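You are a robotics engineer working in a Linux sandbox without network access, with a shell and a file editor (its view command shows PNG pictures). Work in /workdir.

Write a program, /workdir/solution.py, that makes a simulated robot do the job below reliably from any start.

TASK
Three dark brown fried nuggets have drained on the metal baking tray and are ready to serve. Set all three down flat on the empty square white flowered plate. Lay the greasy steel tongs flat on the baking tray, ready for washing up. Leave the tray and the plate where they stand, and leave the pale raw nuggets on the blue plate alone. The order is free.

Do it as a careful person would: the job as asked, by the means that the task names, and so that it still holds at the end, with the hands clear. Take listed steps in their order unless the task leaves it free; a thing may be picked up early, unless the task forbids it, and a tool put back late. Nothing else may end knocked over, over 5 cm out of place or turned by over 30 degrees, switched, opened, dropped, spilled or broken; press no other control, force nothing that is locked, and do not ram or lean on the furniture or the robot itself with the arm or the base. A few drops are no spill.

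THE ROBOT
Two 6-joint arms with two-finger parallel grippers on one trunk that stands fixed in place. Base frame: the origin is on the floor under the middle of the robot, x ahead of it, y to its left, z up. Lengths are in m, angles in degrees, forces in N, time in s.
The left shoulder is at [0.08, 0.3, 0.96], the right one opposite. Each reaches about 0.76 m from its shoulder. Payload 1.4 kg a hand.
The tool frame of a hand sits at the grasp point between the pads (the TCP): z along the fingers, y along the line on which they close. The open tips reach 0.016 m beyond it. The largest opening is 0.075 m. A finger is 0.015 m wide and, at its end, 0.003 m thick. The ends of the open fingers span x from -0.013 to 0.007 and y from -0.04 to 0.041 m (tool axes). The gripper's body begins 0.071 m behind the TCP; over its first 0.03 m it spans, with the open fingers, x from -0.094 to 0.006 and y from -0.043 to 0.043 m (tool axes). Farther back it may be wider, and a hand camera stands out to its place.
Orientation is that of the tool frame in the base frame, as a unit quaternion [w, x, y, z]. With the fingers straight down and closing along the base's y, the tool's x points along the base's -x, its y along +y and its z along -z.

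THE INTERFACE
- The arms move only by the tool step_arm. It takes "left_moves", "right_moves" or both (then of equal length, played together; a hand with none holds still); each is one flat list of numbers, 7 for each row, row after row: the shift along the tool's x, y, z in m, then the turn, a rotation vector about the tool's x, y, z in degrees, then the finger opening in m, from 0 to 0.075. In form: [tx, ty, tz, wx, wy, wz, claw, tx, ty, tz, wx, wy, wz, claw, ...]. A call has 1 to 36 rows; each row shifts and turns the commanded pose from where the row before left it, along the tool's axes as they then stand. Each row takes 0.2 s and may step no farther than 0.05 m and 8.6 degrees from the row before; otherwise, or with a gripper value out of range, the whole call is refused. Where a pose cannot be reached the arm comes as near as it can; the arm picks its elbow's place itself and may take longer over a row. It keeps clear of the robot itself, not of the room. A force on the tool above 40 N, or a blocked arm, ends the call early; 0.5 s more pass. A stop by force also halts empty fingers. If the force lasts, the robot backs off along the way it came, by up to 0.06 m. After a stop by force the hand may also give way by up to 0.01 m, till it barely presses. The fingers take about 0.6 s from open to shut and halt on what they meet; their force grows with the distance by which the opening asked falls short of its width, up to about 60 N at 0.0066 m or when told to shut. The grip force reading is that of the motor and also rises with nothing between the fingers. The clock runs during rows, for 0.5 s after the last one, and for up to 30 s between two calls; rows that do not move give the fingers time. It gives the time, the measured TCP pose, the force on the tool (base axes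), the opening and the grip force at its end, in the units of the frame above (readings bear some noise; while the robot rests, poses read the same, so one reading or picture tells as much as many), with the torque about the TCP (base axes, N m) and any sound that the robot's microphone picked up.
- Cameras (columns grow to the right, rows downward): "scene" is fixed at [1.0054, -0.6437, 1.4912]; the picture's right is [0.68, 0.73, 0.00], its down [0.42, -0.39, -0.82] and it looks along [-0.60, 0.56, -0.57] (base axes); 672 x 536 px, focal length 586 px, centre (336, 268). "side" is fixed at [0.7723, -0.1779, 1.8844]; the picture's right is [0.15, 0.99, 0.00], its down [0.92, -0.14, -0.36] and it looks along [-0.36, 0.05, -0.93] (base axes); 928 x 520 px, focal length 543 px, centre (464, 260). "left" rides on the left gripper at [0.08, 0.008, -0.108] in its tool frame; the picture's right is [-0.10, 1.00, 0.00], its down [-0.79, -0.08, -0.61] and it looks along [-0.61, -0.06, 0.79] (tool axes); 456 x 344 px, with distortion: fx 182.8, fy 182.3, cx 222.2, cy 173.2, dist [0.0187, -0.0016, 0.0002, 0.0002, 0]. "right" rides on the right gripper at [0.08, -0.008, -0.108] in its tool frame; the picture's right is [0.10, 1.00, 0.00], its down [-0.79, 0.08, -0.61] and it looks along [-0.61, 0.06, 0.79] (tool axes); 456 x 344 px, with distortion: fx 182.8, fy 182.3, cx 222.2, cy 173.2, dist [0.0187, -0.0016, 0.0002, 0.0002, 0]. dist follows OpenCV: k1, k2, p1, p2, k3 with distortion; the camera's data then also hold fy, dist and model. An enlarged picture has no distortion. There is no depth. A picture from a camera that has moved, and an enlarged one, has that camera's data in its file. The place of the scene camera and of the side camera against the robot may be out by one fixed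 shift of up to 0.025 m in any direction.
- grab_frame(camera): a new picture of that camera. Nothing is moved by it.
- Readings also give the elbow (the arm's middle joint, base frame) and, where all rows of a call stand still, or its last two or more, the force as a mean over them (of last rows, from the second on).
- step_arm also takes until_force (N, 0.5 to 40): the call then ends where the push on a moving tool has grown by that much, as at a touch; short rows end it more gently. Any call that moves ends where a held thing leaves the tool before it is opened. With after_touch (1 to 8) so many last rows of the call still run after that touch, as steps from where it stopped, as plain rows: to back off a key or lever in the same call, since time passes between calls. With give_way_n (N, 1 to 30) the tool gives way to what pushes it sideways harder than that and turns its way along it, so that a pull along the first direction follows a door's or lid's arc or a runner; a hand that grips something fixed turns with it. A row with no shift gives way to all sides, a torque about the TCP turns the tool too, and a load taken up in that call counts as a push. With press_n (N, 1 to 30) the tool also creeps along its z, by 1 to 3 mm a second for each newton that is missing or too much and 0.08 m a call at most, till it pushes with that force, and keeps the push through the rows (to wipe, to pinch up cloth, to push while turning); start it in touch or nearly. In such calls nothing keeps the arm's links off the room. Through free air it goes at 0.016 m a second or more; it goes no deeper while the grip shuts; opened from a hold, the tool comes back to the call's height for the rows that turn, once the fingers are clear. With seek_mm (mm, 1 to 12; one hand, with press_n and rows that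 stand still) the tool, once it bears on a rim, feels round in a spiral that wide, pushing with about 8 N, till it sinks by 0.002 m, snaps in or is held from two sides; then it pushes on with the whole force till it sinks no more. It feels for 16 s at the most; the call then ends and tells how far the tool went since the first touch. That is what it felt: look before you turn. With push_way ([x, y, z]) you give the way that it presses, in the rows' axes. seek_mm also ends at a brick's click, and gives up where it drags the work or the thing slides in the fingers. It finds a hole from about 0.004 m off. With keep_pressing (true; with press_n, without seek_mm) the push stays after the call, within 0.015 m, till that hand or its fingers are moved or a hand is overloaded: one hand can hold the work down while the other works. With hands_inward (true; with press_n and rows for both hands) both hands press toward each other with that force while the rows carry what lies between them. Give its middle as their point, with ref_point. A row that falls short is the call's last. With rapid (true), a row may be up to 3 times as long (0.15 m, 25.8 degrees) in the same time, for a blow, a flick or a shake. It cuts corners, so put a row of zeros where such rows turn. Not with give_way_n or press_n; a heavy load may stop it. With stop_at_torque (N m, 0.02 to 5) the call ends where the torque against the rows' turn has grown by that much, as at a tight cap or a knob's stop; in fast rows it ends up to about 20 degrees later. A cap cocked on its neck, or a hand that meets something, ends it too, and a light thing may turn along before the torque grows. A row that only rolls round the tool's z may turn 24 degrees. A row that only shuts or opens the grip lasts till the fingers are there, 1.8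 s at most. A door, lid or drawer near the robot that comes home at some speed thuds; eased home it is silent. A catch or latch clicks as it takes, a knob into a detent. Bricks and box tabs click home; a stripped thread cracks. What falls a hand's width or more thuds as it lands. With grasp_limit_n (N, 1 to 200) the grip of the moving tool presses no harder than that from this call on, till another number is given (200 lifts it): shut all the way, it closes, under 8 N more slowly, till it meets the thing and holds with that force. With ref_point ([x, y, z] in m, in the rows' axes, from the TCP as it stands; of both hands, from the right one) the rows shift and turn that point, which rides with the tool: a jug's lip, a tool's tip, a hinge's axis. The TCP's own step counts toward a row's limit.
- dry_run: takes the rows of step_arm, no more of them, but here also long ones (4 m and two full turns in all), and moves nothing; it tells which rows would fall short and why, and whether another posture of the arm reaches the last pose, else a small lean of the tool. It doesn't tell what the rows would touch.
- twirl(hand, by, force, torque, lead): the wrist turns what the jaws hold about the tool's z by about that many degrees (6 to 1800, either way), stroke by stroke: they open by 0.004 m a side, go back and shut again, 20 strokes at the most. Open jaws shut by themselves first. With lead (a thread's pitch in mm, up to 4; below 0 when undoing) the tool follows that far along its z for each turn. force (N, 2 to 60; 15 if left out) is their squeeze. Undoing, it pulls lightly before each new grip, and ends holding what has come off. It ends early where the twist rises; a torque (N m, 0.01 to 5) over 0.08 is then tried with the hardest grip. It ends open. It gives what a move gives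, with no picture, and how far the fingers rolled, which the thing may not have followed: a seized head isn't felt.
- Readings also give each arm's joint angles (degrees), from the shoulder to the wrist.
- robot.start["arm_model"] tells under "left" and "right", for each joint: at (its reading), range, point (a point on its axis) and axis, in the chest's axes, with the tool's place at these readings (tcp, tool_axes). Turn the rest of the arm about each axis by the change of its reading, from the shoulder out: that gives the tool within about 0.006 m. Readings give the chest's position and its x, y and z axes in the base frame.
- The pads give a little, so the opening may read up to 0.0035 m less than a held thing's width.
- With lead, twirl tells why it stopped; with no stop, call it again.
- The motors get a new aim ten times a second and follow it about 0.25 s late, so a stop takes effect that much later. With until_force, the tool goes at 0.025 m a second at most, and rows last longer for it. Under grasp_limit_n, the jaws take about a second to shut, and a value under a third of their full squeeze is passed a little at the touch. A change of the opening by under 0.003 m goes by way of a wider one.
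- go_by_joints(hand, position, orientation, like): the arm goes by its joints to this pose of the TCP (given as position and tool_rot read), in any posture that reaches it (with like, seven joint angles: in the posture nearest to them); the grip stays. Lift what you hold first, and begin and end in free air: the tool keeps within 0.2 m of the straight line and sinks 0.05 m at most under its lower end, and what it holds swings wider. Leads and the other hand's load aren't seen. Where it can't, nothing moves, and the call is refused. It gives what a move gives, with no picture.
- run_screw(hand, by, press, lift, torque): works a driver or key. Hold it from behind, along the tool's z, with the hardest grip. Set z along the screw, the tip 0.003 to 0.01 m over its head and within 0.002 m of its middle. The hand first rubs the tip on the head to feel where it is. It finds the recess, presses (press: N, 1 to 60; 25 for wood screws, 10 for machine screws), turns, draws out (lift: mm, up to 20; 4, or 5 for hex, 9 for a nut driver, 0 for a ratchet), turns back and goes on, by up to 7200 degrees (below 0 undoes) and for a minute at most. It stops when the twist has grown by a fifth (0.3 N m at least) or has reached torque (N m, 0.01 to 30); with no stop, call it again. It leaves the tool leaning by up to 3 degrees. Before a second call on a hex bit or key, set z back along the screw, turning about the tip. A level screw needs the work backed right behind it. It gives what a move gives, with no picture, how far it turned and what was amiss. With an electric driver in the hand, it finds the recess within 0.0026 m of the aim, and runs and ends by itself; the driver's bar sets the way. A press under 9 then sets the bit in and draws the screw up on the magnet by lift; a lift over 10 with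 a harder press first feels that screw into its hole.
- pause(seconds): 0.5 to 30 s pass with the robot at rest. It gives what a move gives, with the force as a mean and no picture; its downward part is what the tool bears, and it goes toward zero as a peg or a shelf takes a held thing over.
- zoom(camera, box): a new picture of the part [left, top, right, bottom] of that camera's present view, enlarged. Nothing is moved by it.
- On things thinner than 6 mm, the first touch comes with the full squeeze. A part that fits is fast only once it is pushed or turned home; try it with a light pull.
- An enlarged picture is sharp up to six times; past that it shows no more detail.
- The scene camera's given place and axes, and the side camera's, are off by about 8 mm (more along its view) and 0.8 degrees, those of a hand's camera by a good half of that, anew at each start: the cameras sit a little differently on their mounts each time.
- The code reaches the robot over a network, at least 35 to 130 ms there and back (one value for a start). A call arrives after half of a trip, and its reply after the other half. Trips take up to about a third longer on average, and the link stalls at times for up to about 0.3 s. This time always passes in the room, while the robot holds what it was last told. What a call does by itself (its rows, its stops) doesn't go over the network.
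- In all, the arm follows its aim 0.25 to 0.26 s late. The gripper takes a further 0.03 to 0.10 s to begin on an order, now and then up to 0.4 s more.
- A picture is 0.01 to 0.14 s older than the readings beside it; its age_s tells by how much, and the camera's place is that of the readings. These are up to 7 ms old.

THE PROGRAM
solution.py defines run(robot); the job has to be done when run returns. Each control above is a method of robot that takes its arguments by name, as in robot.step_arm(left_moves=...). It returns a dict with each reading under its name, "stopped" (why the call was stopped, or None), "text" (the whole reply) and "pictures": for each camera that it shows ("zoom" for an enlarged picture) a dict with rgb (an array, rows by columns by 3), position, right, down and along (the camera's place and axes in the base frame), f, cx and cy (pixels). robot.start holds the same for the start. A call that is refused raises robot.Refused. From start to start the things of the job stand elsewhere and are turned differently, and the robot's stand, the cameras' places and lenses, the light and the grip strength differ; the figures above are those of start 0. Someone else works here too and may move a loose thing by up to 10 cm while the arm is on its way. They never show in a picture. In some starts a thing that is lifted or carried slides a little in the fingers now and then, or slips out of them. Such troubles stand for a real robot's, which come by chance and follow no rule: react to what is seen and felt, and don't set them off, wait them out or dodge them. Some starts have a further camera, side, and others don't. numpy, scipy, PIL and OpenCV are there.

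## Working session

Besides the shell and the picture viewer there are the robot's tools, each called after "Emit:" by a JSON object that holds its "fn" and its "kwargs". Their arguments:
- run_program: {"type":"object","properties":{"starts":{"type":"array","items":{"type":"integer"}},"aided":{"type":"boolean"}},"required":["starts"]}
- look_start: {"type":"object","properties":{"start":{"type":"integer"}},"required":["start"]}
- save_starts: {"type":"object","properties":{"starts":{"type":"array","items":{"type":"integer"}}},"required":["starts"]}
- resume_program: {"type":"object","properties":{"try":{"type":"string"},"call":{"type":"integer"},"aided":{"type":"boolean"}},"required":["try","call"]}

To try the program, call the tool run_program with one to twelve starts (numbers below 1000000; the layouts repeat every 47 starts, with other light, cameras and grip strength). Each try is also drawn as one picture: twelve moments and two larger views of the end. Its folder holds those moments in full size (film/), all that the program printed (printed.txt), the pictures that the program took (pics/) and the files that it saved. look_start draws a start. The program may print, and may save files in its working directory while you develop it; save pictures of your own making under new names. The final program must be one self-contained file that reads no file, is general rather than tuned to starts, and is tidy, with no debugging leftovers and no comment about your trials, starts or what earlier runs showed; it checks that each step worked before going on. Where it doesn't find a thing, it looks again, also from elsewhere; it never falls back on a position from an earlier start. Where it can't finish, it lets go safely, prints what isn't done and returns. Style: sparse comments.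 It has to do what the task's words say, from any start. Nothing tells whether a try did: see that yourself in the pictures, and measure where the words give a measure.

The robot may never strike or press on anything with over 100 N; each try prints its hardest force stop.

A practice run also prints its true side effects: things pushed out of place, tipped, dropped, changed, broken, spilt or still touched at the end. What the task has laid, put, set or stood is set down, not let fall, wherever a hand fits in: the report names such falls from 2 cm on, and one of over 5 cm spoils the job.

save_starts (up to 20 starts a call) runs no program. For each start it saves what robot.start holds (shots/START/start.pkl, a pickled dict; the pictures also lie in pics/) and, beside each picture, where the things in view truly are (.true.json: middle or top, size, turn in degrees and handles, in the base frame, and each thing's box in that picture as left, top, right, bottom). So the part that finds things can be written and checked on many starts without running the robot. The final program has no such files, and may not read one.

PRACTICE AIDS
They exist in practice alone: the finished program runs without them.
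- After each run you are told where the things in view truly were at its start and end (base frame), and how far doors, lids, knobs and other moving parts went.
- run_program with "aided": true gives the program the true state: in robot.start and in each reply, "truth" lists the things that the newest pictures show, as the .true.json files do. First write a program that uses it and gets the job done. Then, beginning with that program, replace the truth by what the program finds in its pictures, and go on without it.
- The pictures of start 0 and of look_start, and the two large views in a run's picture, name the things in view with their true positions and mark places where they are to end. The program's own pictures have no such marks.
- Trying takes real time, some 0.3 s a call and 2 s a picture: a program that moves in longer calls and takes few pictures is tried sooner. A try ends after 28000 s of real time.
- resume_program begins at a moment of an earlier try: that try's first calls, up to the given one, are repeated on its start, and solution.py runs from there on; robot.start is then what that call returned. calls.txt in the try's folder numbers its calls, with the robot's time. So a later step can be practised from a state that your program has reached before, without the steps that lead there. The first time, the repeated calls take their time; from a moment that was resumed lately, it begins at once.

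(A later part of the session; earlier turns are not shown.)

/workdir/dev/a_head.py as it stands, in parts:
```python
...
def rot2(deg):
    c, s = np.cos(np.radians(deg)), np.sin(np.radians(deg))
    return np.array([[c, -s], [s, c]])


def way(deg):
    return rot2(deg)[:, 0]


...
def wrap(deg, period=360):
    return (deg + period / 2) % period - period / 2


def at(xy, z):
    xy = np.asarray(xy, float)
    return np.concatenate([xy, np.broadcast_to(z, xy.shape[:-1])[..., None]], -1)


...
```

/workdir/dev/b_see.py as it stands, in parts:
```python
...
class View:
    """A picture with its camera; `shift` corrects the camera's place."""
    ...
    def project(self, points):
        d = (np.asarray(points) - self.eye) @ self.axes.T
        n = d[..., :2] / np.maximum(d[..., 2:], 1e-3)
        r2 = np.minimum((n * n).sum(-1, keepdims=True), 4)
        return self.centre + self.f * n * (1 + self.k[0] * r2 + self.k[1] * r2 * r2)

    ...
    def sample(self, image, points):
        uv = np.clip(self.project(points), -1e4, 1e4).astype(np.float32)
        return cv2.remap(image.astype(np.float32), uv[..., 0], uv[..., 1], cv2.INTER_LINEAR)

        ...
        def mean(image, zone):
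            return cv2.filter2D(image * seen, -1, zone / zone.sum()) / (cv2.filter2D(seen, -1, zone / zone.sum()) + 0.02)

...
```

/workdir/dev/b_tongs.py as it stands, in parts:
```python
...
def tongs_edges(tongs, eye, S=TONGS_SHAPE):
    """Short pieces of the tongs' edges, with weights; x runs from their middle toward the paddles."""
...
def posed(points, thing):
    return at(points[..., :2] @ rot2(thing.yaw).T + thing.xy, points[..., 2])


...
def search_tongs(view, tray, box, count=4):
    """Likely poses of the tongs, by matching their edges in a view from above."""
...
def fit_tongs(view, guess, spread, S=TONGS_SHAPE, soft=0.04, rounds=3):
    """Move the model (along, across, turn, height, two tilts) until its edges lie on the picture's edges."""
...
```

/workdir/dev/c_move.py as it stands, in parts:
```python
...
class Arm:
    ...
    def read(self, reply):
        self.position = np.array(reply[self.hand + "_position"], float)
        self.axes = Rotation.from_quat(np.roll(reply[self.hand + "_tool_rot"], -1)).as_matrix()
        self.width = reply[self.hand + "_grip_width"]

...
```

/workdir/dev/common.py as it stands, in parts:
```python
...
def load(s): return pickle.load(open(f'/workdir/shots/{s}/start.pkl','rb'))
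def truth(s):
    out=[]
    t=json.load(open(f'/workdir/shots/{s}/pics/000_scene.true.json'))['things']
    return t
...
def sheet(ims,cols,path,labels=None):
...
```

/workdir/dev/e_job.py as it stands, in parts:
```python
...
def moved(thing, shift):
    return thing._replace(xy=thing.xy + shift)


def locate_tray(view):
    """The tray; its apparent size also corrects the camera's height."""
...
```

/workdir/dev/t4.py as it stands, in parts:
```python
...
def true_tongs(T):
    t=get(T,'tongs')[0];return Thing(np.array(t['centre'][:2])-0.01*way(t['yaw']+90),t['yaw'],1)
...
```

```bash
cd /workdir/dev; cat d_plan.py; cat e_job.py; cat z_dev.py
```

```text
# ---------------------------------------------------------------- planning

HOVER, CARRY = 0.048, 0.042
CLUTTER = 0.922
Scene = namedtuple("Scene", "tray plate nuggets")
Plan = namedtuple("Plan", "cost hand thing pick pick_angles spot place place_angles")


def tray_margin(tray, xy):
    return (TRAY_FLAT - abs(local(tray, xy))).min(-1)


def plate_radius(plate, xy):
    return (abs(local(plate, xy)) ** 3.6).sum(-1) ** (1 / 3.6)


def floor_height(scene, xy, pad=0.0):
    """Height of counter, tray or plate; `pad` widens their rims."""
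    margin, radius = tray_margin(scene.tray, xy), plate_radius(scene.plate, xy)
    tray = np.interp(margin, [-0.022 - pad, -0.018 - pad, pad - 0.012, pad], [0, TRAY_RIM, TRAY_RIM, TRAY_FLOOR])
    plate = np.interp(radius, [0.088 - pad, PLATE_OUTER - pad, PLATE_OUTER + pad, 0.13 + pad],
                      [PLATE_FLOOR, PLATE_RIM, PLATE_RIM, 0])
    return np.maximum(np.maximum(tray, plate), COUNTER)


def hand_points(opening):
    """Corners of the fingers and of the camera in the tool frame."""
    finger = [(0.007, 0.003, 0.016), (-0.007, 0.003, 0.016), (0.007, 0.009, -0.008), (-0.027, 0.009, -0.01),
              (-0.047, 0.016, -0.035), (-0.07, 0.019, -0.045), (-0.095, 0.015, -0.055), (0.007, 0.016, -0.035)]
    lens = [(x, y, z) for x, z in ((0.092, -0.106), (0.105, -0.125)) for y in (-0.028, 0, 0.028)]
    return np.array([(x, side * (opening / 2 + y), z) for x, y, z in finger for side in (-1, 1)] + lens)


def crowding(scene, nuggets, position, axes, opening):
    """Cost of a hand pose for coming close to rims, nuggets and the low things on the counter."""
    corners = hand_points(opening)
    reach = np.linalg.norm(corners * [1, 0, 1], axis=1)
    points = position[..., None, :] + corners @ np.swapaxes(axes, -1, -2)
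    xy, z = points[..., :2], points[..., 2]
    off_dishes = (tray_margin(scene.tray, xy) < 0) & (plate_radius(scene.plate, xy) > PLATE_OUTER)
    ground = np.maximum(floor_height(scene, xy, 0.008), CLUTTER * (off_dishes & (reach > 0.05)))
    short = np.maximum(ground + np.interp(reach, [0.02, 0.06, 0.14], [-0.006, 0.008, 0.016]) - z, 0)
    for nugget in nuggets:
        aside = (np.linalg.norm(local(nugget, xy) / NUGGET[:2], axis=-1) - 1) * 0.03
        above = z - NUGGET_Z - NUGGET[2] - 0.08 * reach
        short = np.maximum(short, np.minimum(0.014 + 0.05 * reach - aside, -above))
    return (short.max(-1) / 0.006) ** 2


def upward(axes):
    """The way up that runs parallel to the pads, per metre of height."""
    closing = axes[..., 1]
    return (UP - closing * closing[..., 2:]) / (1 - closing[..., 2:] ** 2)


def strain(hand, position, axes):
    """Cost of a pose and of the way up from it for lying near the arm's limits."""
    margin = np.min([slack(hand, position + rise, axes) for rise in (0, HOVER * upward(axes), CARRY * UP)], 0)
    return np.where(margin > 0, np.maximum(1 - margin / 0.012, 0) ** 2, np.inf)


def nugget_tcp(scene, xy, angles):
    """The TCP that holds a nugget lying at xy, with the lower fingertip just off the floor."""
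    axes = orient(angles)
    lift = 0.003 + 0.033 * abs(axes[..., 2, 1:2])
    return at(xy, floor_height(scene, xy) + NUGGET[2]) + lift * upward(axes)


def nugget_grasps(scene, hand, nugget):
    """Angles, TCPs and costs of the best grasps across a nugget's short side."""
    options = choices((-180, 0, 180), np.arange(-40, 41, 8), np.arange(-20, 45, 4), np.arange(-20, 21, 4))
    skew, angles = options[:, 1], np.c_[nugget.yaw + options[:, 0] + options[:, 1], options[:, 2:]]
    tcp, axes = nugget_tcp(scene, nugget.xy, angles), orient(angles)
    cost = (skew / 24) ** 2 + (angles[:, 2] / 11) ** 2 + (angles[:, 2] / 14) ** 6 + ((angles[:, 1] - 10) / 28) ** 2
    cost = np.where(abs(angles[:, 0]) < 170, cost + strain(hand, tcp, axes), np.inf)
    keep = np.flatnonzero(np.isfinite(cost))
    others = [n for n in scene.nuggets if n is not nugget]
    cost = cost[keep] + crowding(scene, others, tcp[keep], axes[keep], OPEN)
    return angles[keep], tcp[keep], cost


def plan_nugget(scene, hand, nugget, spots, spot_cost):
    """The cheapest grasp and set-down; spot_cost takes a spot's index and the nugget's final yaws."""
    angles, tcp, cost = nugget_grasps(scene, hand, nugget)
    order = np.argsort(cost)
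    order = order[np.unique(angles[order, 1:], axis=0, return_index=True)[1]]
    others = [n for n in scene.nuggets if n is not nugget]
    best = None
    for i, spot in enumerate(spots if len(order) else []):
        grasp, heading = choices(order, np.arange(-120, 121, 10)).T
        grasp = grasp.astype(int)
        final = np.c_[heading, angles[grasp, 1:]]
        place, axes = nugget_tcp(scene, spot, final), orient(final)
        turn = heading - angles[grasp, 0]
        total = cost[grasp] + strain(hand, place, axes) + spot_cost(i, nugget.yaw + turn) + (turn / 130) ** 2
        top = np.argsort(total)[:300]
        total = total[top] + crowding(scene, others, place[top], axes[top], 0.066)
        k = top[total.argmin()]
        if total.min() < (best.cost if best else 40):
            best = Plan(total.min(), hand, nugget, tcp[grasp[k]], angles[grasp[k]], spot, place[k], final[k])
    return best


def served(scene, nugget):
    """On the plate's flat middle and not on top of another nugget."""
    alone = all(gap(n.xy, nugget.xy) > 0.042 for n in scene.nuggets if n is not nugget)
    return alone and abs(local(scene.plate, nugget.xy)).max() < PLATE_FLAT - 0.008


def plate_spots(scene, nugget):
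    """Spots on the plate that leave room for the nuggets still to come, far ones first."""
    offsets = choices(*[np.arange(-0.055, 0.056, 0.011)] * 2)
    spots = scene.plate.xy + offsets @ rot2(scene.plate.yaw).T
    distance = gap(spots, base_of("right"))

    def squeeze(a, b):
        return (np.maximum(0.086 - gap(a, b), 0) / 0.008) ** 2

    others = [n for n in scene.nuggets if n is not nugget]
    cost = ((abs(offsets) / 0.046) ** 4).sum(1) + (np.maximum(distance - 0.6, 0) / 0.02) ** 2
    cost = cost + sum(squeeze(spots, n.xy) for n in others)
    extra = squeeze(spots[:, None], spots) + cost
    to_come = sum(not served(scene, n) for n in others)
    if to_come == 1:
        cost = cost + extra.min(1)
    elif to_come > 1:
        cost = cost + (extra[:, :, None] + extra[:, None, :] + (extra - cost)).min((1, 2))
    cost = cost - to_come * distance / 0.05
    order = np.argsort(cost)[:12]
    return spots[order], cost[order] - cost.min()


def plan_serving(scene, nugget):
    spots, costs = plate_spots(scene, nugget)
    plans = [plan_nugget(scene, hand, nugget, spots, lambda i, yaws: costs[i]) for hand in SIDE]
    return min(filter(None, plans), key=lambda plan: plan.cost, default=None)


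def plan_relay(scene, nugget):
    """Lay an awkward nugget down again on the tray, where the hand nearer to the plate takes it easily."""
    base = min(map(base_of, SIDE), key=lambda b: gap(b, scene.plate.xy))
    spots = scene.tray.xy + choices(np.arange(-0.11, 0.06, 0.02), np.arange(-0.06, 0.061, 0.02)) @ rot2(scene.tray.yaw).T
    costs = (np.maximum(gap(spots, base) - 0.54, 0) / 0.04) ** 2
    costs += sum((np.maximum(0.095 - gap(spots, n.xy), 0) / 0.01) ** 2 for n in scene.nuggets if n is not nugget)
    order = np.argsort(costs)[:12]

    def spot_cost(i, yaws):
        return costs[order[i]] + (wrap(yaws - bearing(spots[order[i]] - base), 180) / 45) ** 2

    plans = [plan_nugget(scene, hand, nugget, spots[order], spot_cost) for hand in SIDE]
    return min(filter(None, plans), key=lambda plan: plan.cost, default=None)


def tongs_margin(tray, xy, yaw):
    """How far the hinge and both paddles lie inside the tray's flat floor."""
    corners = np.array([[-TONGS_HALF, -0.008], [-TONGS_HALF, 0.008], [TONGS_HALF, -0.027], [TONGS_HALF, 0.027]]) @ [1, 1j]
    points = (xy @ [1, 1j])[..., None] + np.exp(1j * np.radians(yaw))[..., None] * corners
    return tray_margin(tray, np.stack([points.real, points.imag], -1)).min(-1)


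def tongs_opening(x):
    return min(2 * tongs_half_width(x) + 0.032, OPEN)


def tongs_tcp(floor, xy, angles):
    """The TCP over xy at which the lower fingertip is just off the floor."""
    axes = orient(angles)
    drop = -0.016 * axes[..., 2, 2] + 0.007 * abs(axes[..., 2, 0]) + 0.02 * abs(axes[..., 2, 1])
    return at(xy, floor + 0.001) + drop[..., None] * UP


def plan_tongs(scene, tongs):
    """Grip the tongs across their arms, as near to their middle as the reach allows at both places."""
    lay = choices(np.arange(-0.02, 0.021, 0.005), np.arange(-0.08, 0.081, 0.01), np.arange(-36, 37, 4), (0, 180))
    middles, yaws = scene.tray.xy + lay[:, :2] @ rot2(scene.tray.yaw).T, scene.tray.yaw + lay[:, 2] + lay[:, 3]
    margin = tongs_margin(scene.tray, middles, yaws)
    lay_cost = (np.maximum(0.034 - margin, 0) / 0.009) ** 2
    best = None
    for hand, flip, x in itertools.product(SIDE, (0, 180), np.arange(-0.135, 0.136, 0.0225)):
        options = choices((-8, -4, 0, 4, 8), np.arange(4, 53, 3), (-8, -4, 0, 4, 8))
        angles = options + [wrap(tongs.yaw + flip), 0, 0]
        spot = tongs.xy + x * way(tongs.yaw)
        tcp, axes = tongs_tcp(floor_height(scene, spot), spot, angles), orient(angles)
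        cost = (x / 0.075) ** 2 + (x / 0.125) ** 8 + (options[:, 0] / 4) ** 2 + (options[:, 2] / 5) ** 2
        cost = cost + ((options[:, 1] - 10) / 30) ** 2 + strain(hand, tcp, axes)
        cost = cost + crowding(scene, scene.nuggets, tcp, axes, tongs_opening(x))
        order = np.argsort(cost)[:(cost < 40).sum()]
        order = order[np.unique(angles[order, 1:], axis=0, return_index=True)[1]]
        usable = np.flatnonzero((margin > 0.008) & (abs(wrap(yaws + flip)) < 90))
        if not len(order) or abs(angles[0, 0]) > 150:
            continue
        grasp, laid = choices(order, usable).astype(int).T
        final = np.c_[wrap(yaws[laid] + flip), angles[grasp, 1:]]
        spots = middles[laid] + x * np.c_[np.cos(np.radians(yaws[laid])), np.sin(np.radians(yaws[laid]))]
        place, axes = tongs_tcp(TRAY_FLOOR, spots, final), orient(final)
        total = cost[grasp] + lay_cost[laid] + strain(hand, place, axes)
        top = np.argsort(total)[:400]
        total = total[top] + crowding(scene, scene.nuggets, place[top], axes[top], tongs_opening(x))
        k = top[total.argmin()]
        if total.min() < (best.cost if best else 40):
            goal = Thing(middles[laid[k]], wrap(yaws[laid[k]]), 1)
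            best = Plan(total.min(), hand, tongs, tcp[grasp[k]], angles[grasp[k]], goal, place[k], final[k])
    return best


# ---------------------------------------------------------------- the job

def moved(thing, shift):
    return thing._replace(xy=thing.xy + shift)


def locate_tray(view):
    """The tray; its apparent size also corrects the camera's height."""
    tray = find_tray(view)
    for spread in ((0.008, 0.008, 2, 0.015, 0.5, 0.5), (0.004, 0.004, 1, 0.005, 0.3, 0.3)):
        tray, (height, _, _) = snap(view, tray, tray_edges(view, tray), 0.02, spread)
        view.eye[2] -= height
    return tray


def locate_plate(view, tray, box=WORKSPACE):
    return snap(view, find_plate(view, tray, box), plate_edges(), 0.01, (0.006, 0.006, 3, 0.003, 0.1, 0.1))[0]


class Job:
    def __init__(self, robot):
        self.robot = robot
        self.arms = {hand: Arm(robot, hand) for hand in SIDE}
        self.cameras = [name for name in ("side", "scene") if name in robot.start["pictures"]]
        self.offset = np.zeros(2)
        self.scene = None

    def fixed_view(self, camera):
        return View(self.robot.grab_frame(camera=camera)["pictures"][camera], at(self.offset, 0.0))

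    def survey(self):
        for arm in self.arms.values():
            arm.park()
        view = self.fixed_view(self.cameras[0])
        tray = locate_tray(view)
        plate = locate_plate(view, tray)
        nuggets = [n for n in find_nuggets(view) if n.score > 0.72][:3]
        self.scene = Scene(tray, plate, nuggets)
        note_scene(self.scene, self.offset)  #dev
        return self.scene

    def aim_at_nugget(self, plan, planner):
        """Hover over the nugget and shift the plan until the hand camera agrees with it."""
        arm = self.arms[plan.hand]
        for _ in range(4):
            arm.go(plan.pick + HOVER * upward(orient(plan.pick_angles)), plan.pick_angles)
            seen = find_nuggets(arm.look(), around(plan.thing.xy, 0.2))
            note("seen", [(n.xy - plan.thing.xy, round(wrap(n.yaw - plan.thing.yaw, 180)), round(n.score, 2)) for n in seen])  #dev
            shift = min((n.xy - plan.thing.xy for n in seen), key=np.linalg.norm, default=None)
            if shift is None or np.linalg.norm(shift) > 0.06:
                raise Setback("the nugget is not where it was")
            self.offset = self.offset + shift
            nuggets = [moved(n, shift) for n in self.scene.nuggets]
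            nugget = min(nuggets, key=lambda n: gap(n.xy, plan.thing.xy + shift))
            self.scene = Scene(moved(self.scene.tray, shift), moved(self.scene.plate, shift), nuggets)
            if np.linalg.norm(shift) < 0.008:
                return plan._replace(thing=nugget, pick=plan.pick + at(shift, 0.0), spot=plan.spot + shift,
                                     place=plan.place + at(shift, 0.0))
            plan = planner(self.scene, nugget)
            note_plan(plan, self.scene)  #dev
            if plan is None or plan.hand != arm.hand:
                raise Setback("the nugget needs another grasp")
        raise Setback("the hand could not be lined up with the nugget")

    def move_nugget(self, plan, planner):
        arm = self.arms[plan.hand]
        note_plan(plan, self.scene)  #dev
        plan = self.aim_at_nugget(plan, planner)
        up = upward(orient(plan.pick_angles))
        arm.glide(arm.aim + plan.pick + 0.028 * up - arm.position, step=0.012)
        arm.settle(plan.pick + 0.028 * up, plan.pick_angles)
        arm.glide(arm.aim + plan.pick - arm.position, step=0.008)
        arm.settle(plan.pick, plan.pick_angles, 0.003, 2)
        spy("down", plan.thing.xy - self.offset, arm)  #dev
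        arm.grip(0, 1.6, grasp_limit_n=14)
        note("width", arm.width)  #dev
        if not 0.038 < arm.width < 0.072:
            raise Setback("the fingers did not get hold of the nugget")
        arm.go(plan.pick + CARRY * UP, plan.pick_angles, 0.005, 0.012)
        spy("up", plan.thing.xy - self.offset, arm)  #dev
        arm.go(plan.place + CARRY * UP, plan.place_angles)
        note("width", arm.width)  #dev
        if arm.width < 0.03:
            raise Setback("the nugget slipped out")
        spy("over", plan.spot - self.offset, arm)  #dev
        arm.glide(arm.aim + plan.place - arm.position, step=0.008)
        arm.settle(plan.place - 0.001 * UP, plan.place_angles, 0.003, 2)
        arm.grip(arm.width + 0.016, 0.8)
        arm.glide(arm.aim + 0.06 * upward(arm.axes), step=0.012)

    def next_nugget_move(self):
        scene = self.scene
        waiting = [n for n in scene.nuggets if not served(scene, n)]
        options = [(plan_serving(scene, n), plan_serving, 0) for n in waiting]
        if not any(plan and plan.cost < 6 for plan, _, _ in options):
            options += [(plan_relay(scene, n), plan_relay, 3) for n in waiting]
        options = [option for option in options if option[0]]
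        if not options:
            raise Setback("no grasp reaches the nuggets that are left")
        return min(options, key=lambda option: option[0].cost + option[2])[:2]

    def serve_nuggets(self):
        for _ in range(10):
            try:
                scene = self.survey()
                if sum(served(scene, n) for n in scene.nuggets) == 3:
                    return True
                self.move_nugget(*self.next_nugget_move())
            except Setback as trouble:
                print("Trying again:", trouble)
                for arm in self.arms.values():
                    arm.grip(OPEN)
        return False


def run(robot):
    job = Job(robot)
    job.serve_nuggets()


# ---- dev tail
import pickle, time
np.set_printoptions(precision=3, suppress=True, linewidth=200, legacy="1.25")
class Tap:
    last = None; truth = None; kept = []; calls = 0; now = 0
    def __init__(s, robot):
        s.r = robot; s.start = dict(robot.start); s.Refused = robot.Refused; Tap.me = s
        s.start["pictures"] = {k: v for k, v in s.start["pictures"].items() if k not in HIDE}
        Tap.truth = robot.start.get("truth")
    def __getattr__(s, name):
        def call(**kw):
            out = getattr(s.r, name)(**kw); Tap.last = out; Tap.calls += 1
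            Tap.now = out.get("time_s", Tap.now)
            if out.get("truth"): Tap.truth = out["truth"]
            return out
        return call
def note(*a):
    print("[%d %.0fs]" % (Tap.calls, Tap.now), *[round(x, 3) if isinstance(x, float) else x for x in a])
def keep(view, arm):
    pic = list(Tap.last["pictures"].values())[0]
    Tap.kept.append(dict(call=Tap.calls, pic={k: v for k, v in pic.items()}, shift=arm.axes @ arm.lens_shift, clear=view.clear, hand=arm.hand,
                         position=arm.position, axes=arm.axes, width=arm.width, truth=Tap.last.get("truth"), tag=getattr(Tap, "tag", "")))
def true_things(name):
    return [t for t in Tap.truth or [] if t["name"] == name]
def note_scene(sc, offset):
    note("SCENE tray", sc.tray.xy, sc.tray.yaw, sc.tray.score, "plate", sc.plate.xy, sc.plate.yaw, sc.plate.score, "offset", offset)
    note("   nuggets on plate frame", [(local(sc.plate, n.xy), round(n.yaw), round(n.score, 2)) for n in sc.nuggets])
    for p in true_things("square flowered plate"):
        pl = Thing(np.array(p["centre"][:2]), sc.plate.yaw + wrap(p["yaw"] - sc.plate.yaw, 90), 1)
        note("   true", [(local(pl, t["centre"][:2]), t["centre"][2], t["yaw"], t["tilt"]) for t in true_things("fried chicken nugget")])
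def note_plan(p, sc):
    if p: note("PLAN", p.hand, p.cost, "pick", p.pick, p.pick_angles, "skew", round(wrap(p.pick_angles[0] - p.thing.yaw, 180)), "place", p.place, p.place_angles, "spot", local(sc.plate, p.spot))
    else: note("PLAN none")
def spy(tag, xy, arm):
    if not SPY: return
    Tap.tag = tag; arm.look(); Tap.tag = ""
    ts = [t for t in Tap.last.get("truth") or [] if t["name"] in ("fried chicken nugget", "tongs")]
    if ts:
        t = min(ts, key=lambda t: gap(t["centre"], arm.position))
        note("  spy", tag, "true - read TCP", (t["centre"] - arm.position) * 1000, "yaw", t["yaw"], "tilt", t["tilt"], "z", t["foot_top_z"])
_run = run
def run(robot):
    t0 = time.process_time()
    try:
        (PROBE or _run)(Tap(robot))
    finally:
        note("END cpu", time.process_time() - t0)
        pickle.dump(Tap.kept, open("kept.pkl", "wb"))
HIDE = ()
SPY = False
PROBE = None
```

```bash
cd /workdir/dev; for f in common.py ev1.py ev2.py ev3.py ev4.py t4.py t5.py pics.py p1.py; do echo "=== $f"; cat $f; done; ls /workdir /workdir/runs /workdir/shots | head -120
```

```text
=== common.py
import pickle, json, glob, os, numpy as np, cv2
def load(s): return pickle.load(open(f'/workdir/shots/{s}/start.pkl','rb'))
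def truth(s):
    out=[]
    t=json.load(open(f'/workdir/shots/{s}/pics/000_scene.true.json'))['things']
    return t
def get(t,n): return [x for x in t if x['name']==n]
def sheet(ims,cols,path,labels=None):
    h=max(i.shape[0] for i in ims); w=max(i.shape[1] for i in ims)
    rows=(len(ims)+cols-1)//cols
    S=np.zeros((rows*h,cols*w,3),np.uint8)
    for k,i in enumerate(ims):
        if i.ndim==2: i=np.dstack([i]*3)
        i=np.ascontiguousarray(i.copy())
        if labels is not None: cv2.putText(i,str(labels[k]),(4,18),0,0.6,(255,255,0),2)
        S[k//cols*h:k//cols*h+i.shape[0],k%cols*w:k%cols*w+i.shape[1]]=i
    cv2.imwrite(path,S[...,::-1])
=== ev1.py
import sys,time,os
os.environ['OMP_NUM_THREADS']=os.environ['OPENBLAS_NUM_THREADS']='1'
from common import *
exec(open('a_head.py').read()+open('b_see.py').read())
np.set_printoptions(precision=3,suppress=True,linewidth=170)
from multiprocessing import Pool
cv2.setNumThreads(1)
def one(a):
    s,cam=a
    T=truth(s);v=View(load(s)['pictures'][cam]);t0=time.time()
    tr0=find_tray(v);tr,q=snap(v,tr0,tray_edges(v,tr0),0.02);v.eye[2]-=q[0]
    tr,q2=snap(v,tr,tray_edges(v,tr),0.02,(.004,.004,1,.005,.3,.3));v.eye[2]-=q2[0]
    pl0=find_plate(v,tr);pl,q3=snap(v,pl0,plate_edges(),0.01,(.006,.006,3,.003,.1,.1));t1=time.time();DEBUG.clear();ns=find_nuggets(v,around(tr.xy,0.3))
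    return s,cam,T,tr,pl,ns,[tr0.score,pl0.score,q[0],q2[0],q3[0],t1-t0,time.time()-t1]
with Pool(2) as P: R=P.map(one,[(s,c) for s in range(60) for c in('scene','side')])
E=[];EN=[]
for s,cam,T,tr,pl,ns,x in R:
    t=get(T,'baking tray')[0];p=get(T,'square flowered plate')[0];N=np.array([n['centre'][:2] for n in get(T,'fried chicken nugget')])
    et=tr.xy-t['centre'][:2];ep=pl.xy-p['centre'][:2]
    E.append([*et,wrap(tr.yaw-t['yaw'],180),*(ep-et),wrap(pl.yaw-p['yaw'],90),tr.score,pl.score,*x])
    if abs(et).max()>0.045 or abs(ep-et).max()>0.012: print(s,cam,np.array(E[-1]))
    en=[[*(n.xy-et-N[gap(N+et,n.xy).argmin()]),wrap(n.yaw-90,180)] for n in ns if gap(N+et,n.xy).min()<0.03];EN+=en
    if len(en)!=3 or len(ns)!=3 or max(abs(np.array(e[:2])).max() for e in en)>0.008 or max(abs(e[2]) for e in en)>25: print('nug',s,cam,np.array(en).round(3).tolist(),len(ns))
E=np.array(E);print(np.percentile(E,[0,5,50,95,100],axis=0));print(np.percentile(EN,[0,5,50,95,100],axis=0))
=== ev2.py
import sys,time,os
os.environ['OMP_NUM_THREADS']=os.environ['OPENBLAS_NUM_THREADS']='1'
from common import *
exec(open('a_head.py').read()+open('b_see.py').read())
np.set_printoptions(precision=3,suppress=True,linewidth=170)
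from multiprocessing import Pool
cv2.setNumThreads(1)
def one(a):
    s,cam=a
    T=truth(s);v=View(load(s)['pictures'][cam]);t0=time.time()
    tr0=find_tray(v);tr,q=snap(v,tr0,tray_edges(v,tr0),0.02);v.eye[2]-=q[0];t1=time.time()
    tg=find_tongs(v,tr,(tr.xy[0]-0.3,tr.xy[0]+0.45,tr.xy[1]-0.3,tr.xy[1]+0.6))
    t=get(T,'tongs')[0];P=at(np.array(t['centre'][:2])+np.outer(np.linspace(-.15,.15,20),way(t['yaw'])),.928)
    return s,cam,T,tr,tg,[v.sample(v.clear,P[None]).mean(),time.time()-t1]
with Pool(2) as P: R=P.map(one,[(s,c) for s in range(60) for c in('scene','side')])
E=[];EN=[]
for s,cam,T,tr,tg,x in R:
    t=get(T,'baking tray')[0];p=get(T,'tongs')[0]
    et=tr.xy-t['centre'][:2];ep=(tg.xy-p['centre'][:2]-et)@rot2(p['yaw'])
    e=[*ep,wrap(tg.yaw-p['yaw']),tg.score,*x]
    if abs(ep).max()>0.012 or abs(e[2])>3 or tg.score<0.45: print(s,cam,np.array(e))
    else: E.append(e)
E=np.array(E);print(np.percentile(E,[0,5,50,95,100],axis=0))
=== ev3.py
import sys,time,os
os.environ['OMP_NUM_THREADS']=os.environ['OPENBLAS_NUM_THREADS']='1'
from common import *
exec(''.join(open(f).read() for f in ('a_head.py','b_see.py','b_tongs.py','c_move.py','d_plan.py')))
np.set_printoptions(precision=3,suppress=True,linewidth=170)
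def th(t): return Thing(np.array(t['centre'][:2]),wrap(t['yaw'],180) if 'tongs' not in t['name'] else t['yaw'],1)
def scene_of(s):
    T=truth(s);return Scene(th(get(T,'baking tray')[0]),th(get(T,'square flowered plate')[0]),[th(t) for t in get(T,'fried chicken nugget')])
if __name__=='__main__':
  seen=set()
  for s in range(47):
    sc=scene_of(s);key=tuple(sc.tray.xy)
    if key in seen and len(sys.argv)<2: continue
    seen.add(key);print('start',s,'tray',sc.tray.xy,'plate',sc.plate.xy)
    for it in range(7):
        todo=sorted([n for n in sc.nuggets if not served(sc,n)],key=lambda n:-gap(n.xy,base_of('right')))
        if not todo:break
        t0=time.time()
        ps=[plan_serving(sc,n) for n in todo]
        k=int(np.argmin([p.cost if p else 99 for p in ps]));p=ps[k];kind='serve'
        if p is None or p.cost>8:
            q=plan_relay(sc,todo[k])
            if q and (p is None or q.cost+3<p.cost): p=q;kind='relay'
        if p is None: print('  NONE');break
        print('  ',kind,p.hand,p.thing.xy,'costs',[round(x.cost,1) if x else None for x in ps],'%.1f'%p.cost,'skew %.0f'%wrap(p.pick_angles[0]-p.thing.yaw,180),p.pick_angles,'->',p.spot-(sc.plate.xy if kind=='serve' else sc.tray.xy),p.place_angles[0],'%.1fs'%(time.time()-t0))
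        sc=sc._replace(nuggets=[n for n in sc.nuggets if n is not p.thing]+[Thing(p.spot,wrap(p.thing.yaw+p.place_angles[0]-p.pick_angles[0],180),1)])
=== ev4.py
from t4 import *
from multiprocessing import Pool
def one(s):
    sc=scene_of(s)._replace(nuggets=[]);t=true_tongs(truth(s));t0=time.time();p=plan_tongs(sc,t)
    if not p: return f'{s} NONE {t}'
    return f"{s} {p.hand} {p.cost:.1f} x {local(t,p.pick[:2])[0]:.3f} skew {wrap(p.pick_angles[0]-t.yaw,180):.0f} {p.pick_angles} lay {p.spot.xy-sc.tray.xy} {p.place_angles[0]:.0f} margin {tongs_margin(sc.tray,p.spot.xy,p.spot.yaw):.3f} {time.time()-t0:.1f}s"
with Pool(2) as P: print('\n'.join(P.map(one,range(47))))
=== t4.py
import sys;sys.argv=['x']
from ev3 import *
def true_tongs(T):
    t=get(T,'tongs')[0];return Thing(np.array(t['centre'][:2])-0.01*way(t['yaw']+90),t['yaw'],1)
def kview(k):
    v=View(k['pic'],k['shift'])
    if k['clear'] is not None:v.clear=k['clear']
    return v
def overlay(v,g,q=(0,0,0),z=3,size=None,col=(0,255,0),S=None):
    E,w=tongs_edges(g,v.eye,S or TONGS_SHAPE);E=E[w>0]-TONGS_Z*UP
    P=v.project(E@Rotation.from_euler('ZYX',[g.yaw,q[1],q[2]],degrees=True).as_matrix().T+at(g.xy,TONGS_Z+q[0]));H,W=v.clear.shape
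    lo=np.clip(P.min((0,1))-12,0,[W-30,H-30]).astype(int);hi=np.clip(P.max((0,1))+12,lo+30,[W,H]).astype(int)
    im=v.rgb[lo[1]:hi[1],lo[0]:hi[0]]
    if size: z=min(size[0]/im.shape[1],size[1]/im.shape[0])
    im=cv2.resize(im,None,fx=z,fy=z,interpolation=cv2.INTER_CUBIC)
    for p in ((P-lo+.5)*z-.5).mean(1): cv2.circle(im,tuple(int(x) for x in np.round(p)),1,col,-1)
    return im
if __name__=='__main__':
  ims=[];L=[]
  for s in (2,23,40):
    for k in pickle.load(open(f'../runs/010_start{s}/kept.pkl','rb')):
        if k['tag'] in('radial','mid'):continue
        v=kview(k);t=true_tongs(k['truth']);t0=time.time()
        g=fit_tongs(v,t,(.015,.015,3,.015 if k["clear"] is None else .005,1.5,1.5));q=fit_tongs.rest;print(s,k['tag'],local(t,g.xy),'%.1f %.2f'%(g.yaw-t.yaw,g.score),q,time.time()-t0)
        ims.append(overlay(v,g,q,size=(620,440)));L.append(k['tag'])
  sheet(ims,3,'../view/a.png',L)
=== t5.py
from t4 import *
ims=[]
for s in (0,1):
  for k in pickle.load(open(f'../runs/009_start{s}/kept.pkl','rb')):
    if k['tag']:continue
    v=kview(k);light=v.log[...,1];w=v.warm-v.neutral()
    rough=blur(abs(blur(light,.6)-blur(light,1.6)),2)
    g=blur(light,.7);gy,gx=np.gradient(g);a,b,c=blur(gx*gx,2.2),blur(gy*gy,2.2),blur(gx*gy,2.2)
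    mine=np.sqrt(np.maximum((a+b)/2-np.sqrt(((a-b)/2)**2+c*c),0))
    f=lambda x:np.dstack([np.clip(x*255,0,255).astype(np.uint8)]*3)
    crust=np.clip((w-.58)/.2+.5,0,1)
    ims+=[i[:210,60:400] for i in (v.rgb,f(crust),f(rough/.06),f(mine/.06),f(crust*np.clip(mine/.015-.7,0,1)))]
    print(v.neutral())
sheet(ims,5,'../view/a.png')
=== pics.py
import sys
from common import *
fs=[]
for d in sys.argv[2:]:
    fs+=[f for f in sorted(glob.glob(f'/workdir/runs/{d}/pics/*.png')) if '/000_' not in f and any(k in os.path.basename(f) for k in sys.argv[1].split(','))]
sheet([cv2.resize(cv2.imread(f)[...,::-1],(440,340),interpolation=cv2.INTER_AREA) for f in fs],4 if len(fs)!=6 else 3,'/workdir/view/a.png',[os.path.basename(f)[:-4] for f in fs])
=== p1.py
def PROBE(robot):
    job = Job(robot); arm = job.arms["left"]
    for a in job.arms.values(): a.park()
    T = robot.start["truth"]
    t = [x for x in T if x["name"] == "tongs"][0]; tray = np.array([x for x in T if x["name"] == "baking tray"][0]["centre"][:2])
    c = np.array(t["centre"][:2]) - 0.01 * way(t["yaw"] + 90); head = wrap(t["yaw"], 180)
    for cam in job.cameras:
        v = View(robot.start["pictures"][cam]); u = v.project(at(c, 0.928)); H, W = v.clear.shape
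        h = np.array([1, H / W]) * v.f[0] / gap(v.eye, at(c, .928)) * 0.22 * W / H
        u = np.clip(u, h, np.array([W, H]) - h)
        r = robot.zoom(camera=cam, box=[int(x) for x in (*(u - h), *(u + h))])
        Tap.kept.append(dict(pic=r["pictures"]["zoom"], shift=np.zeros(3), clear=None, truth=T, tag=cam))
    def shot(tag, p, ang, zoom=None):
        arm.rise(1.02); arm.glide(np.array(p), ang, 0.04); Tap.tag = tag; arm.look(zoom); note(tag, arm.position, angles_of(arm.axes))
        Tap.kept[-1]["truth"] = T
    shot("radial", (tray[0] - 0.2, tray[1] + 0.27, 1.25), (0, 30, 0))
    shot("sideways", (tray[0] - 0.08, tray[1] + 0.36, 1.18), (-80, 12, 25))
    near = c - 0.1535 * way(head)
    shot("mid", at(near + 0.02 * way(head), 1.09), (head, 30, 0))
    g = at(near + 0.04 * way(head), 0.928)
    for pitch in range(15, 50):
        if strain("left", g, orient((head, pitch, 0))) < 0.5: break
    shot("hover", g + 0.05 * UP, (head, pitch, 0))
/workdir:
dev
pics
runs
shots
solution.py
start0
view

/workdir/runs:
004_start0
005_start0
006_start0
007_start1
007_start9
008_start21
008_start7
009_start0
009_start1
010_start2
010_start23
010_start40

/workdir/shots:
0
1
10
11
12
13
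14
15
16
17
18
19
2
20
21
22
23
24
25
26
27
28
29
3
30
31
32
33
34
35
36
37
38
39
4
40
41
42
43
44
45
46
47
48
49
5
50
51
52
53
54
55
56
57
58
59
6
7
8
9
```

View /workdir/start0/pics/000_scene.png

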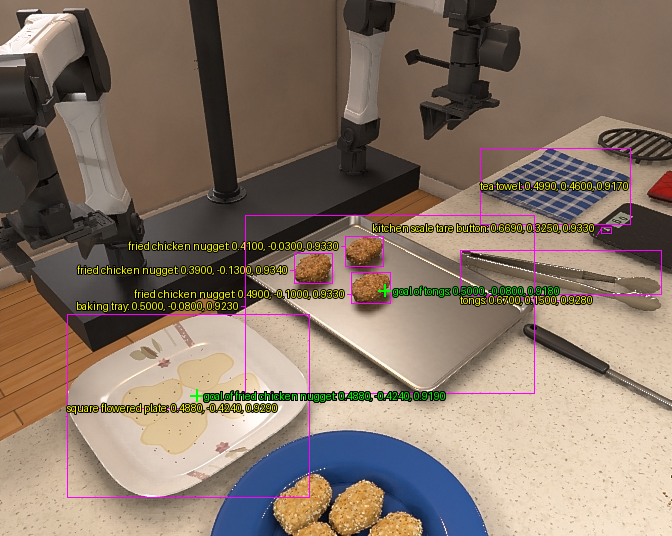

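View /workdir/start0/pics/000_side.png

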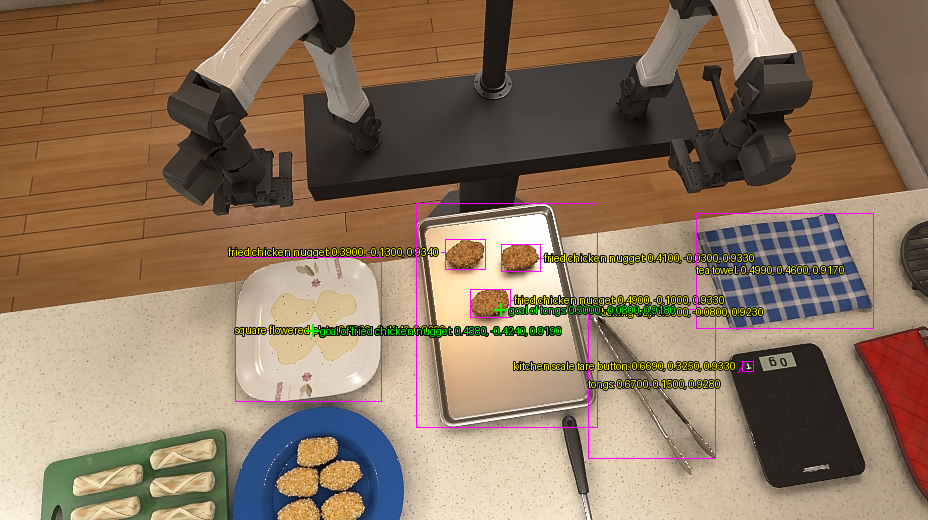

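```bash
cd /workdir/dev; cat > ev2.py <<'E'
import sys,time,os
os.environ['OMP_NUM_THREADS']=os.environ['OPENBLAS_NUM_THREADS']='1'
from t4 import *
exec(open('e_job.py').read())
from multiprocessing import Pool
cv2.setNumThreads(1)
def one(a):
    s,cam=a
    T=truth(s);v=View(load(s)['pictures'][cam]);t0=time.time()
    tr=locate_tray(v);t1=time.time()
    c=search_tongs(v,tr,(tr.xy[0]-0.3,tr.xy[0]+0.45,tr.xy[1]-0.05,tr.xy[1]+0.6));t2=time.time()
    f=[fit_tongs(v,g,(.012,.004,1.5,.003,.5,.5),rounds=2) for g in c]
    t=true_tongs(T);P=at(t.xy+np.outer(np.linspace(-.15,.15,20),way(t.yaw)),.928)
    return s,cam,T,tr,c,f,[v.sample(v.clear,P[None]).mean(),t2-t1,time.time()-t2]
if __name__=='__main__':
  with Pool(2) as P: R=P.map(one,[(s,c) for s in range(60) for c in('scene','side')])
  pickle.dump(R,open('ev2.pkl','wb'))
  E=[]
  for s,cam,T,tr,c,f,x in R:
    t=get(T,'baking tray')[0];p=true_tongs(T)
    et=tr.xy-t['centre'][:2]
    def err(g): return np.array([*((g.xy-p.xy-et)@rot2(p.yaw)),wrap(g.yaw-p.yaw),g.score])
    tg=max(f,key=lambda g:g.score);e=err(tg)
    if abs(e[:2]).max()>0.015 or abs(e[2])>3 or tg.score<0.4: print(s,cam,e,'vis %.2f'%x[0],[err(g).round(2).tolist() for g in f])
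    else: E.append([*e,*x])
  E=np.array(E);print(len(E));print(np.percentile(E,[0,5,50,95,100],axis=0))
E
time python3 ev2.py
```

```text
12 side [ -0.267   0.051 -94.223   0.587] vis 1.00 [[-0.0, -0.0, -0.26, 0.47], [-0.02, 0.0, 0.7, 0.46], [-0.27, -0.01, -95.71, 0.46], [-0.27, 0.05, -94.22, 0.59]]
17 side [  -0.279    0.126 -174.726    0.463] vis 1.00 [[0.0, 0.0, 1.27, 0.41], [-0.22, 0.14, 174.49, 0.33], [-0.28, 0.13, -174.73, 0.46], [-0.22, 0.13, -172.97, 0.35]]
20 side [ 0.246 -0.24  -2.552  0.478] vis 1.00 [[-0.03, 0.0, -0.26, 0.42], [0.25, -0.24, -2.55, 0.48], [-0.03, 0.0, 2.23, 0.42], [-0.26, -0.11, 78.94, 0.43]]
24 scene [-0.06  -0.001  0.778  0.394] vis 0.75 [[-0.06, -0.0, 0.78, 0.39], [-0.07, -0.02, 178.41, 0.29], [-0.08, 0.01, -4.3, 0.34], [-0.08, -0.0, -173.11, 0.3]]
24 side [  -0.159    0.165 -118.393    0.46 ] vis 0.95 [[-0.09, 0.23, -113.16, 0.43], [-0.14, 0.21, 67.56, 0.43], [-0.0, 0.0, -1.05, 0.44], [-0.16, 0.17, -118.39, 0.46]]
28 scene [ -0.34    0.192 176.989   0.498] vis 1.00 [[-0.23, 0.19, -6.71, 0.28], [-0.34, 0.19, 176.99, 0.5], [-0.04, 0.0, -1.67, 0.37], [-0.34, 0.21, 171.0, 0.49]]
31 side [-0.048 -0.368 96.225  0.591] vis 1.00 [[0.0, 0.0, 0.27, 0.58], [-0.05, -0.37, 96.23, 0.59], [0.0, -0.0, 0.62, 0.58], [0.02, -0.0, 172.07, 0.37]]
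36 side [ 0.215 -0.173 10.035  0.484] vis 1.00 [[-0.0, -0.0, -0.24, 0.45], [0.21, -0.17, 10.04, 0.48], [-0.3, -0.08, -88.49, 0.4], [-0.01, -0.0, 1.32, 0.44]]
41 side [  0.189  -0.372 -35.076   0.47 ] vis 0.80 [[-0.01, -0.01, 2.37, 0.45], [-0.06, -0.01, -0.82, 0.36], [0.19, -0.37, -35.08, 0.47], [0.13, -0.33, -33.41, 0.34]]
46 scene [ 0.28  -0.223 -9.221  0.452] vis 1.00 [[0.0, 0.0, -0.39, 0.42], [0.28, -0.22, -9.22, 0.45], [0.27, -0.24, -18.99, 0.4], [0.2, -0.21, 160.54, 0.26]]
50 side [  -0.38     0.166 -165.984    0.559] vis 1.00 [[-0.03, -0.0, -0.03, 0.5], [-0.0, -0.0, -0.38, 0.54], [-0.02, 0.0, 2.44, 0.47], [-0.38, 0.17, -165.98, 0.56]]
54 side [  0.176  -0.157 -13.365   0.478] vis 1.00 [[-0.0, -0.0, -1.73, 0.46], [0.18, -0.16, -13.37, 0.48], [0.18, -0.16, -13.37, 0.48], [-0.0, 0.0, -4.48, 0.33]]
108
[[-0.006 -0.007 -2.106  0.436  0.7    1.039  1.776]
 [-0.005 -0.004 -1.347  0.498  1.     1.117  1.923]
 [-0.001 -0.    -0.216  0.582  1.     1.796  2.956]
 [ 0.003  0.002  1.445  0.651  1.     2.154  3.288]
 [ 0.004  0.005  2.294  0.665  1.     2.438  3.745]]
real	5m46.983s
user	11m15.463s
sys	0m2.351s
```

```bash
cd /workdir/dev; cat > t6.py <<'E'
from t4 import *
exec(open('e_job.py').read())
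R=pickle.load(open('ev2.pkl','rb'));ims=[];L=[]
for s,cam,T,tr,c,f,x in R:
    if (s,cam) not in [(12,'side'),(17,'side'),(20,'side'),(24,'scene'),(24,'side'),(28,'scene'),(31,'side'),(36,'side'),(41,'side'),(46,'scene'),(50,'side'),(54,'side')]:continue
    v=View(load(s)['pictures'][cam]);locate_tray(v)
    im=v.rgb.copy()
    g=max(f,key=lambda g:g.score);t=true_tongs(T);t=moved(t,tr.xy-get(T,'baking tray')[0]['centre'][:2])
    for h,col in((g,(255,0,0)),):
        E,w=tongs_edges(h,v.eye);P=v.project(posed(E[w>0],h)).mean(1)
        for p in P: cv2.circle(im,tuple(int(x) for x in p),0,col,-1)
    u=v.project(at((g.xy+t.xy)/2,.92)).astype(int);H,W=im.shape[:2]
    x0=np.clip(u[0]-220,0,W-440);y0=np.clip(u[1]-190,0,H-380)
    ims.append(im[y0:y0+380,x0:x0+440]);L.append(f'{s} {cam}')
sheet(ims,4,'../view/a.png',L)
E
python3 t6.py
```

```text
(no output)
```

View /workdir/view/a.png

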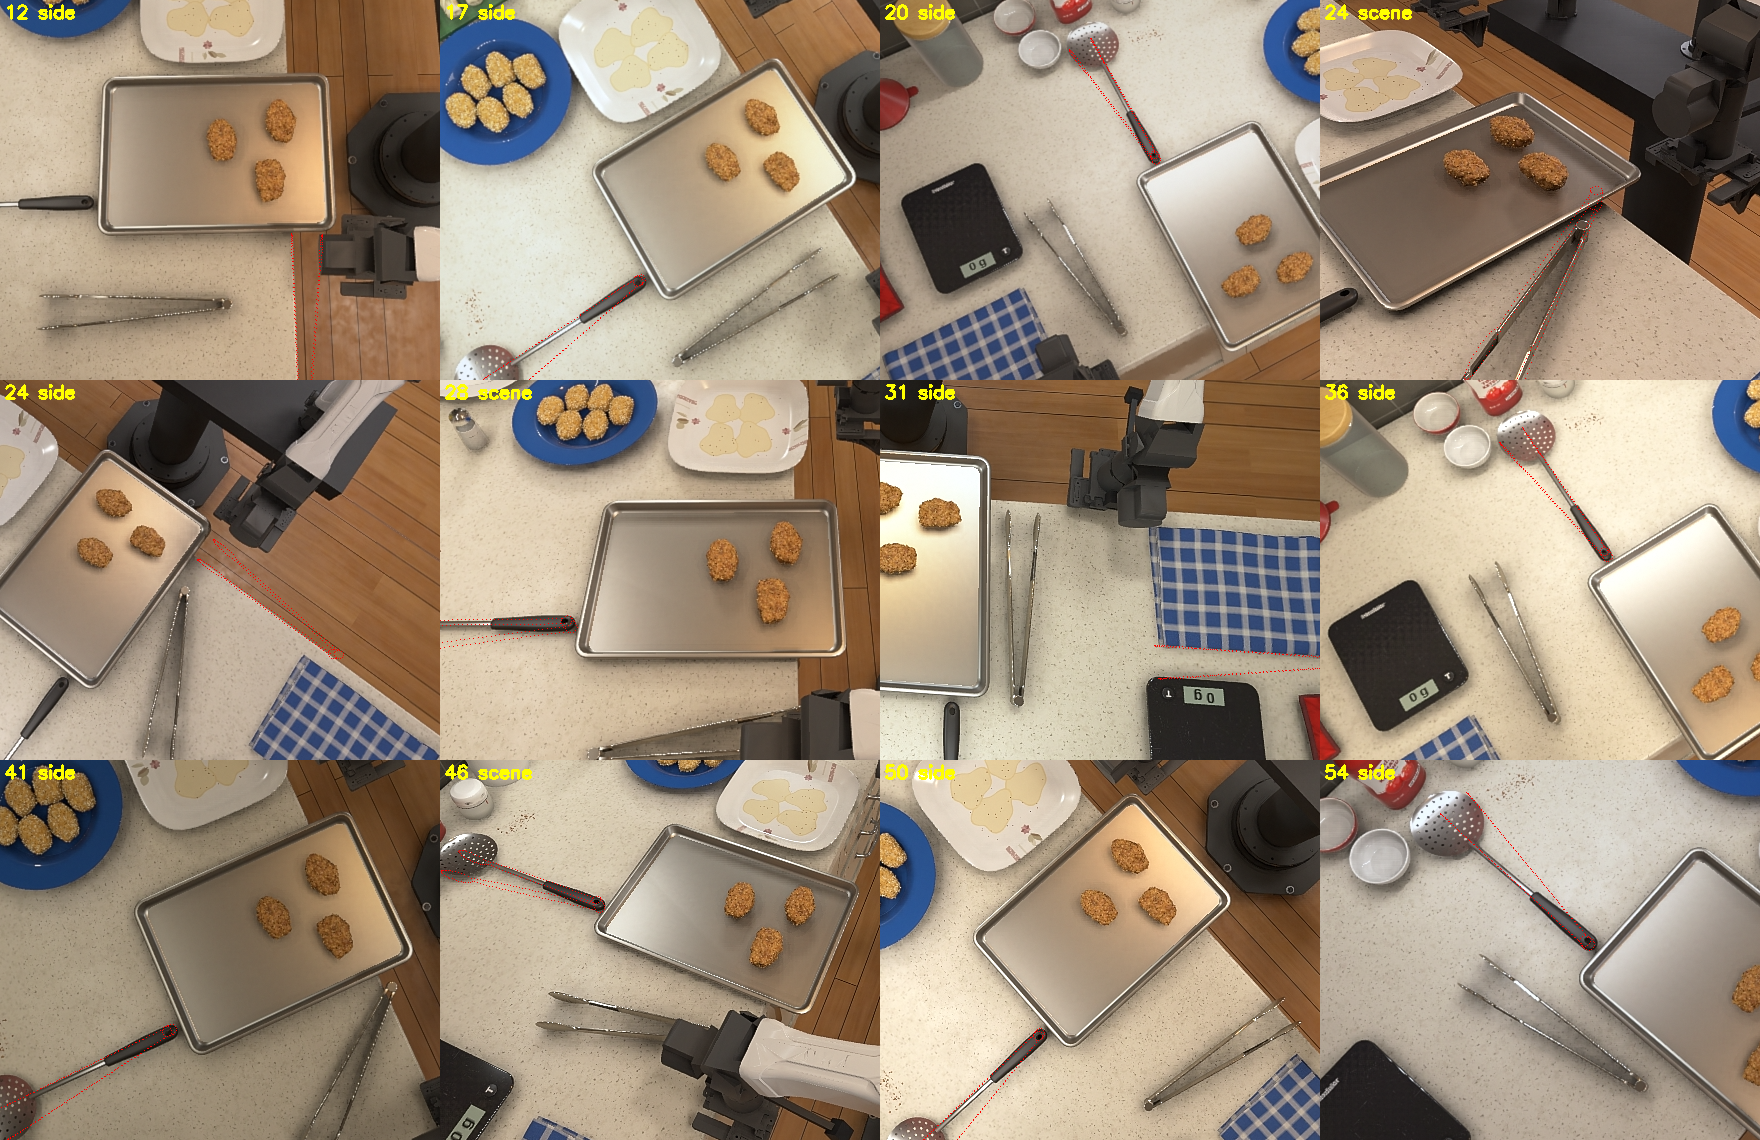

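```bash
cd /workdir/dev; cat > t7.py <<'E'
from t4 import *
ims=[];L=[]
for s in (0,1):
  for k in pickle.load(open(f'../runs/009_start{s}/kept.pkl','rb')):
    if k['tag'] in('','over'):
        ims.append(k['pic']['rgb']);L.append(f"{s} {k['call']} {k['tag']}")
print(len(ims))
sheet(ims[:16],4,'../view/a.png',L[:16])
E
python3 t7.py
```

```text
15
```

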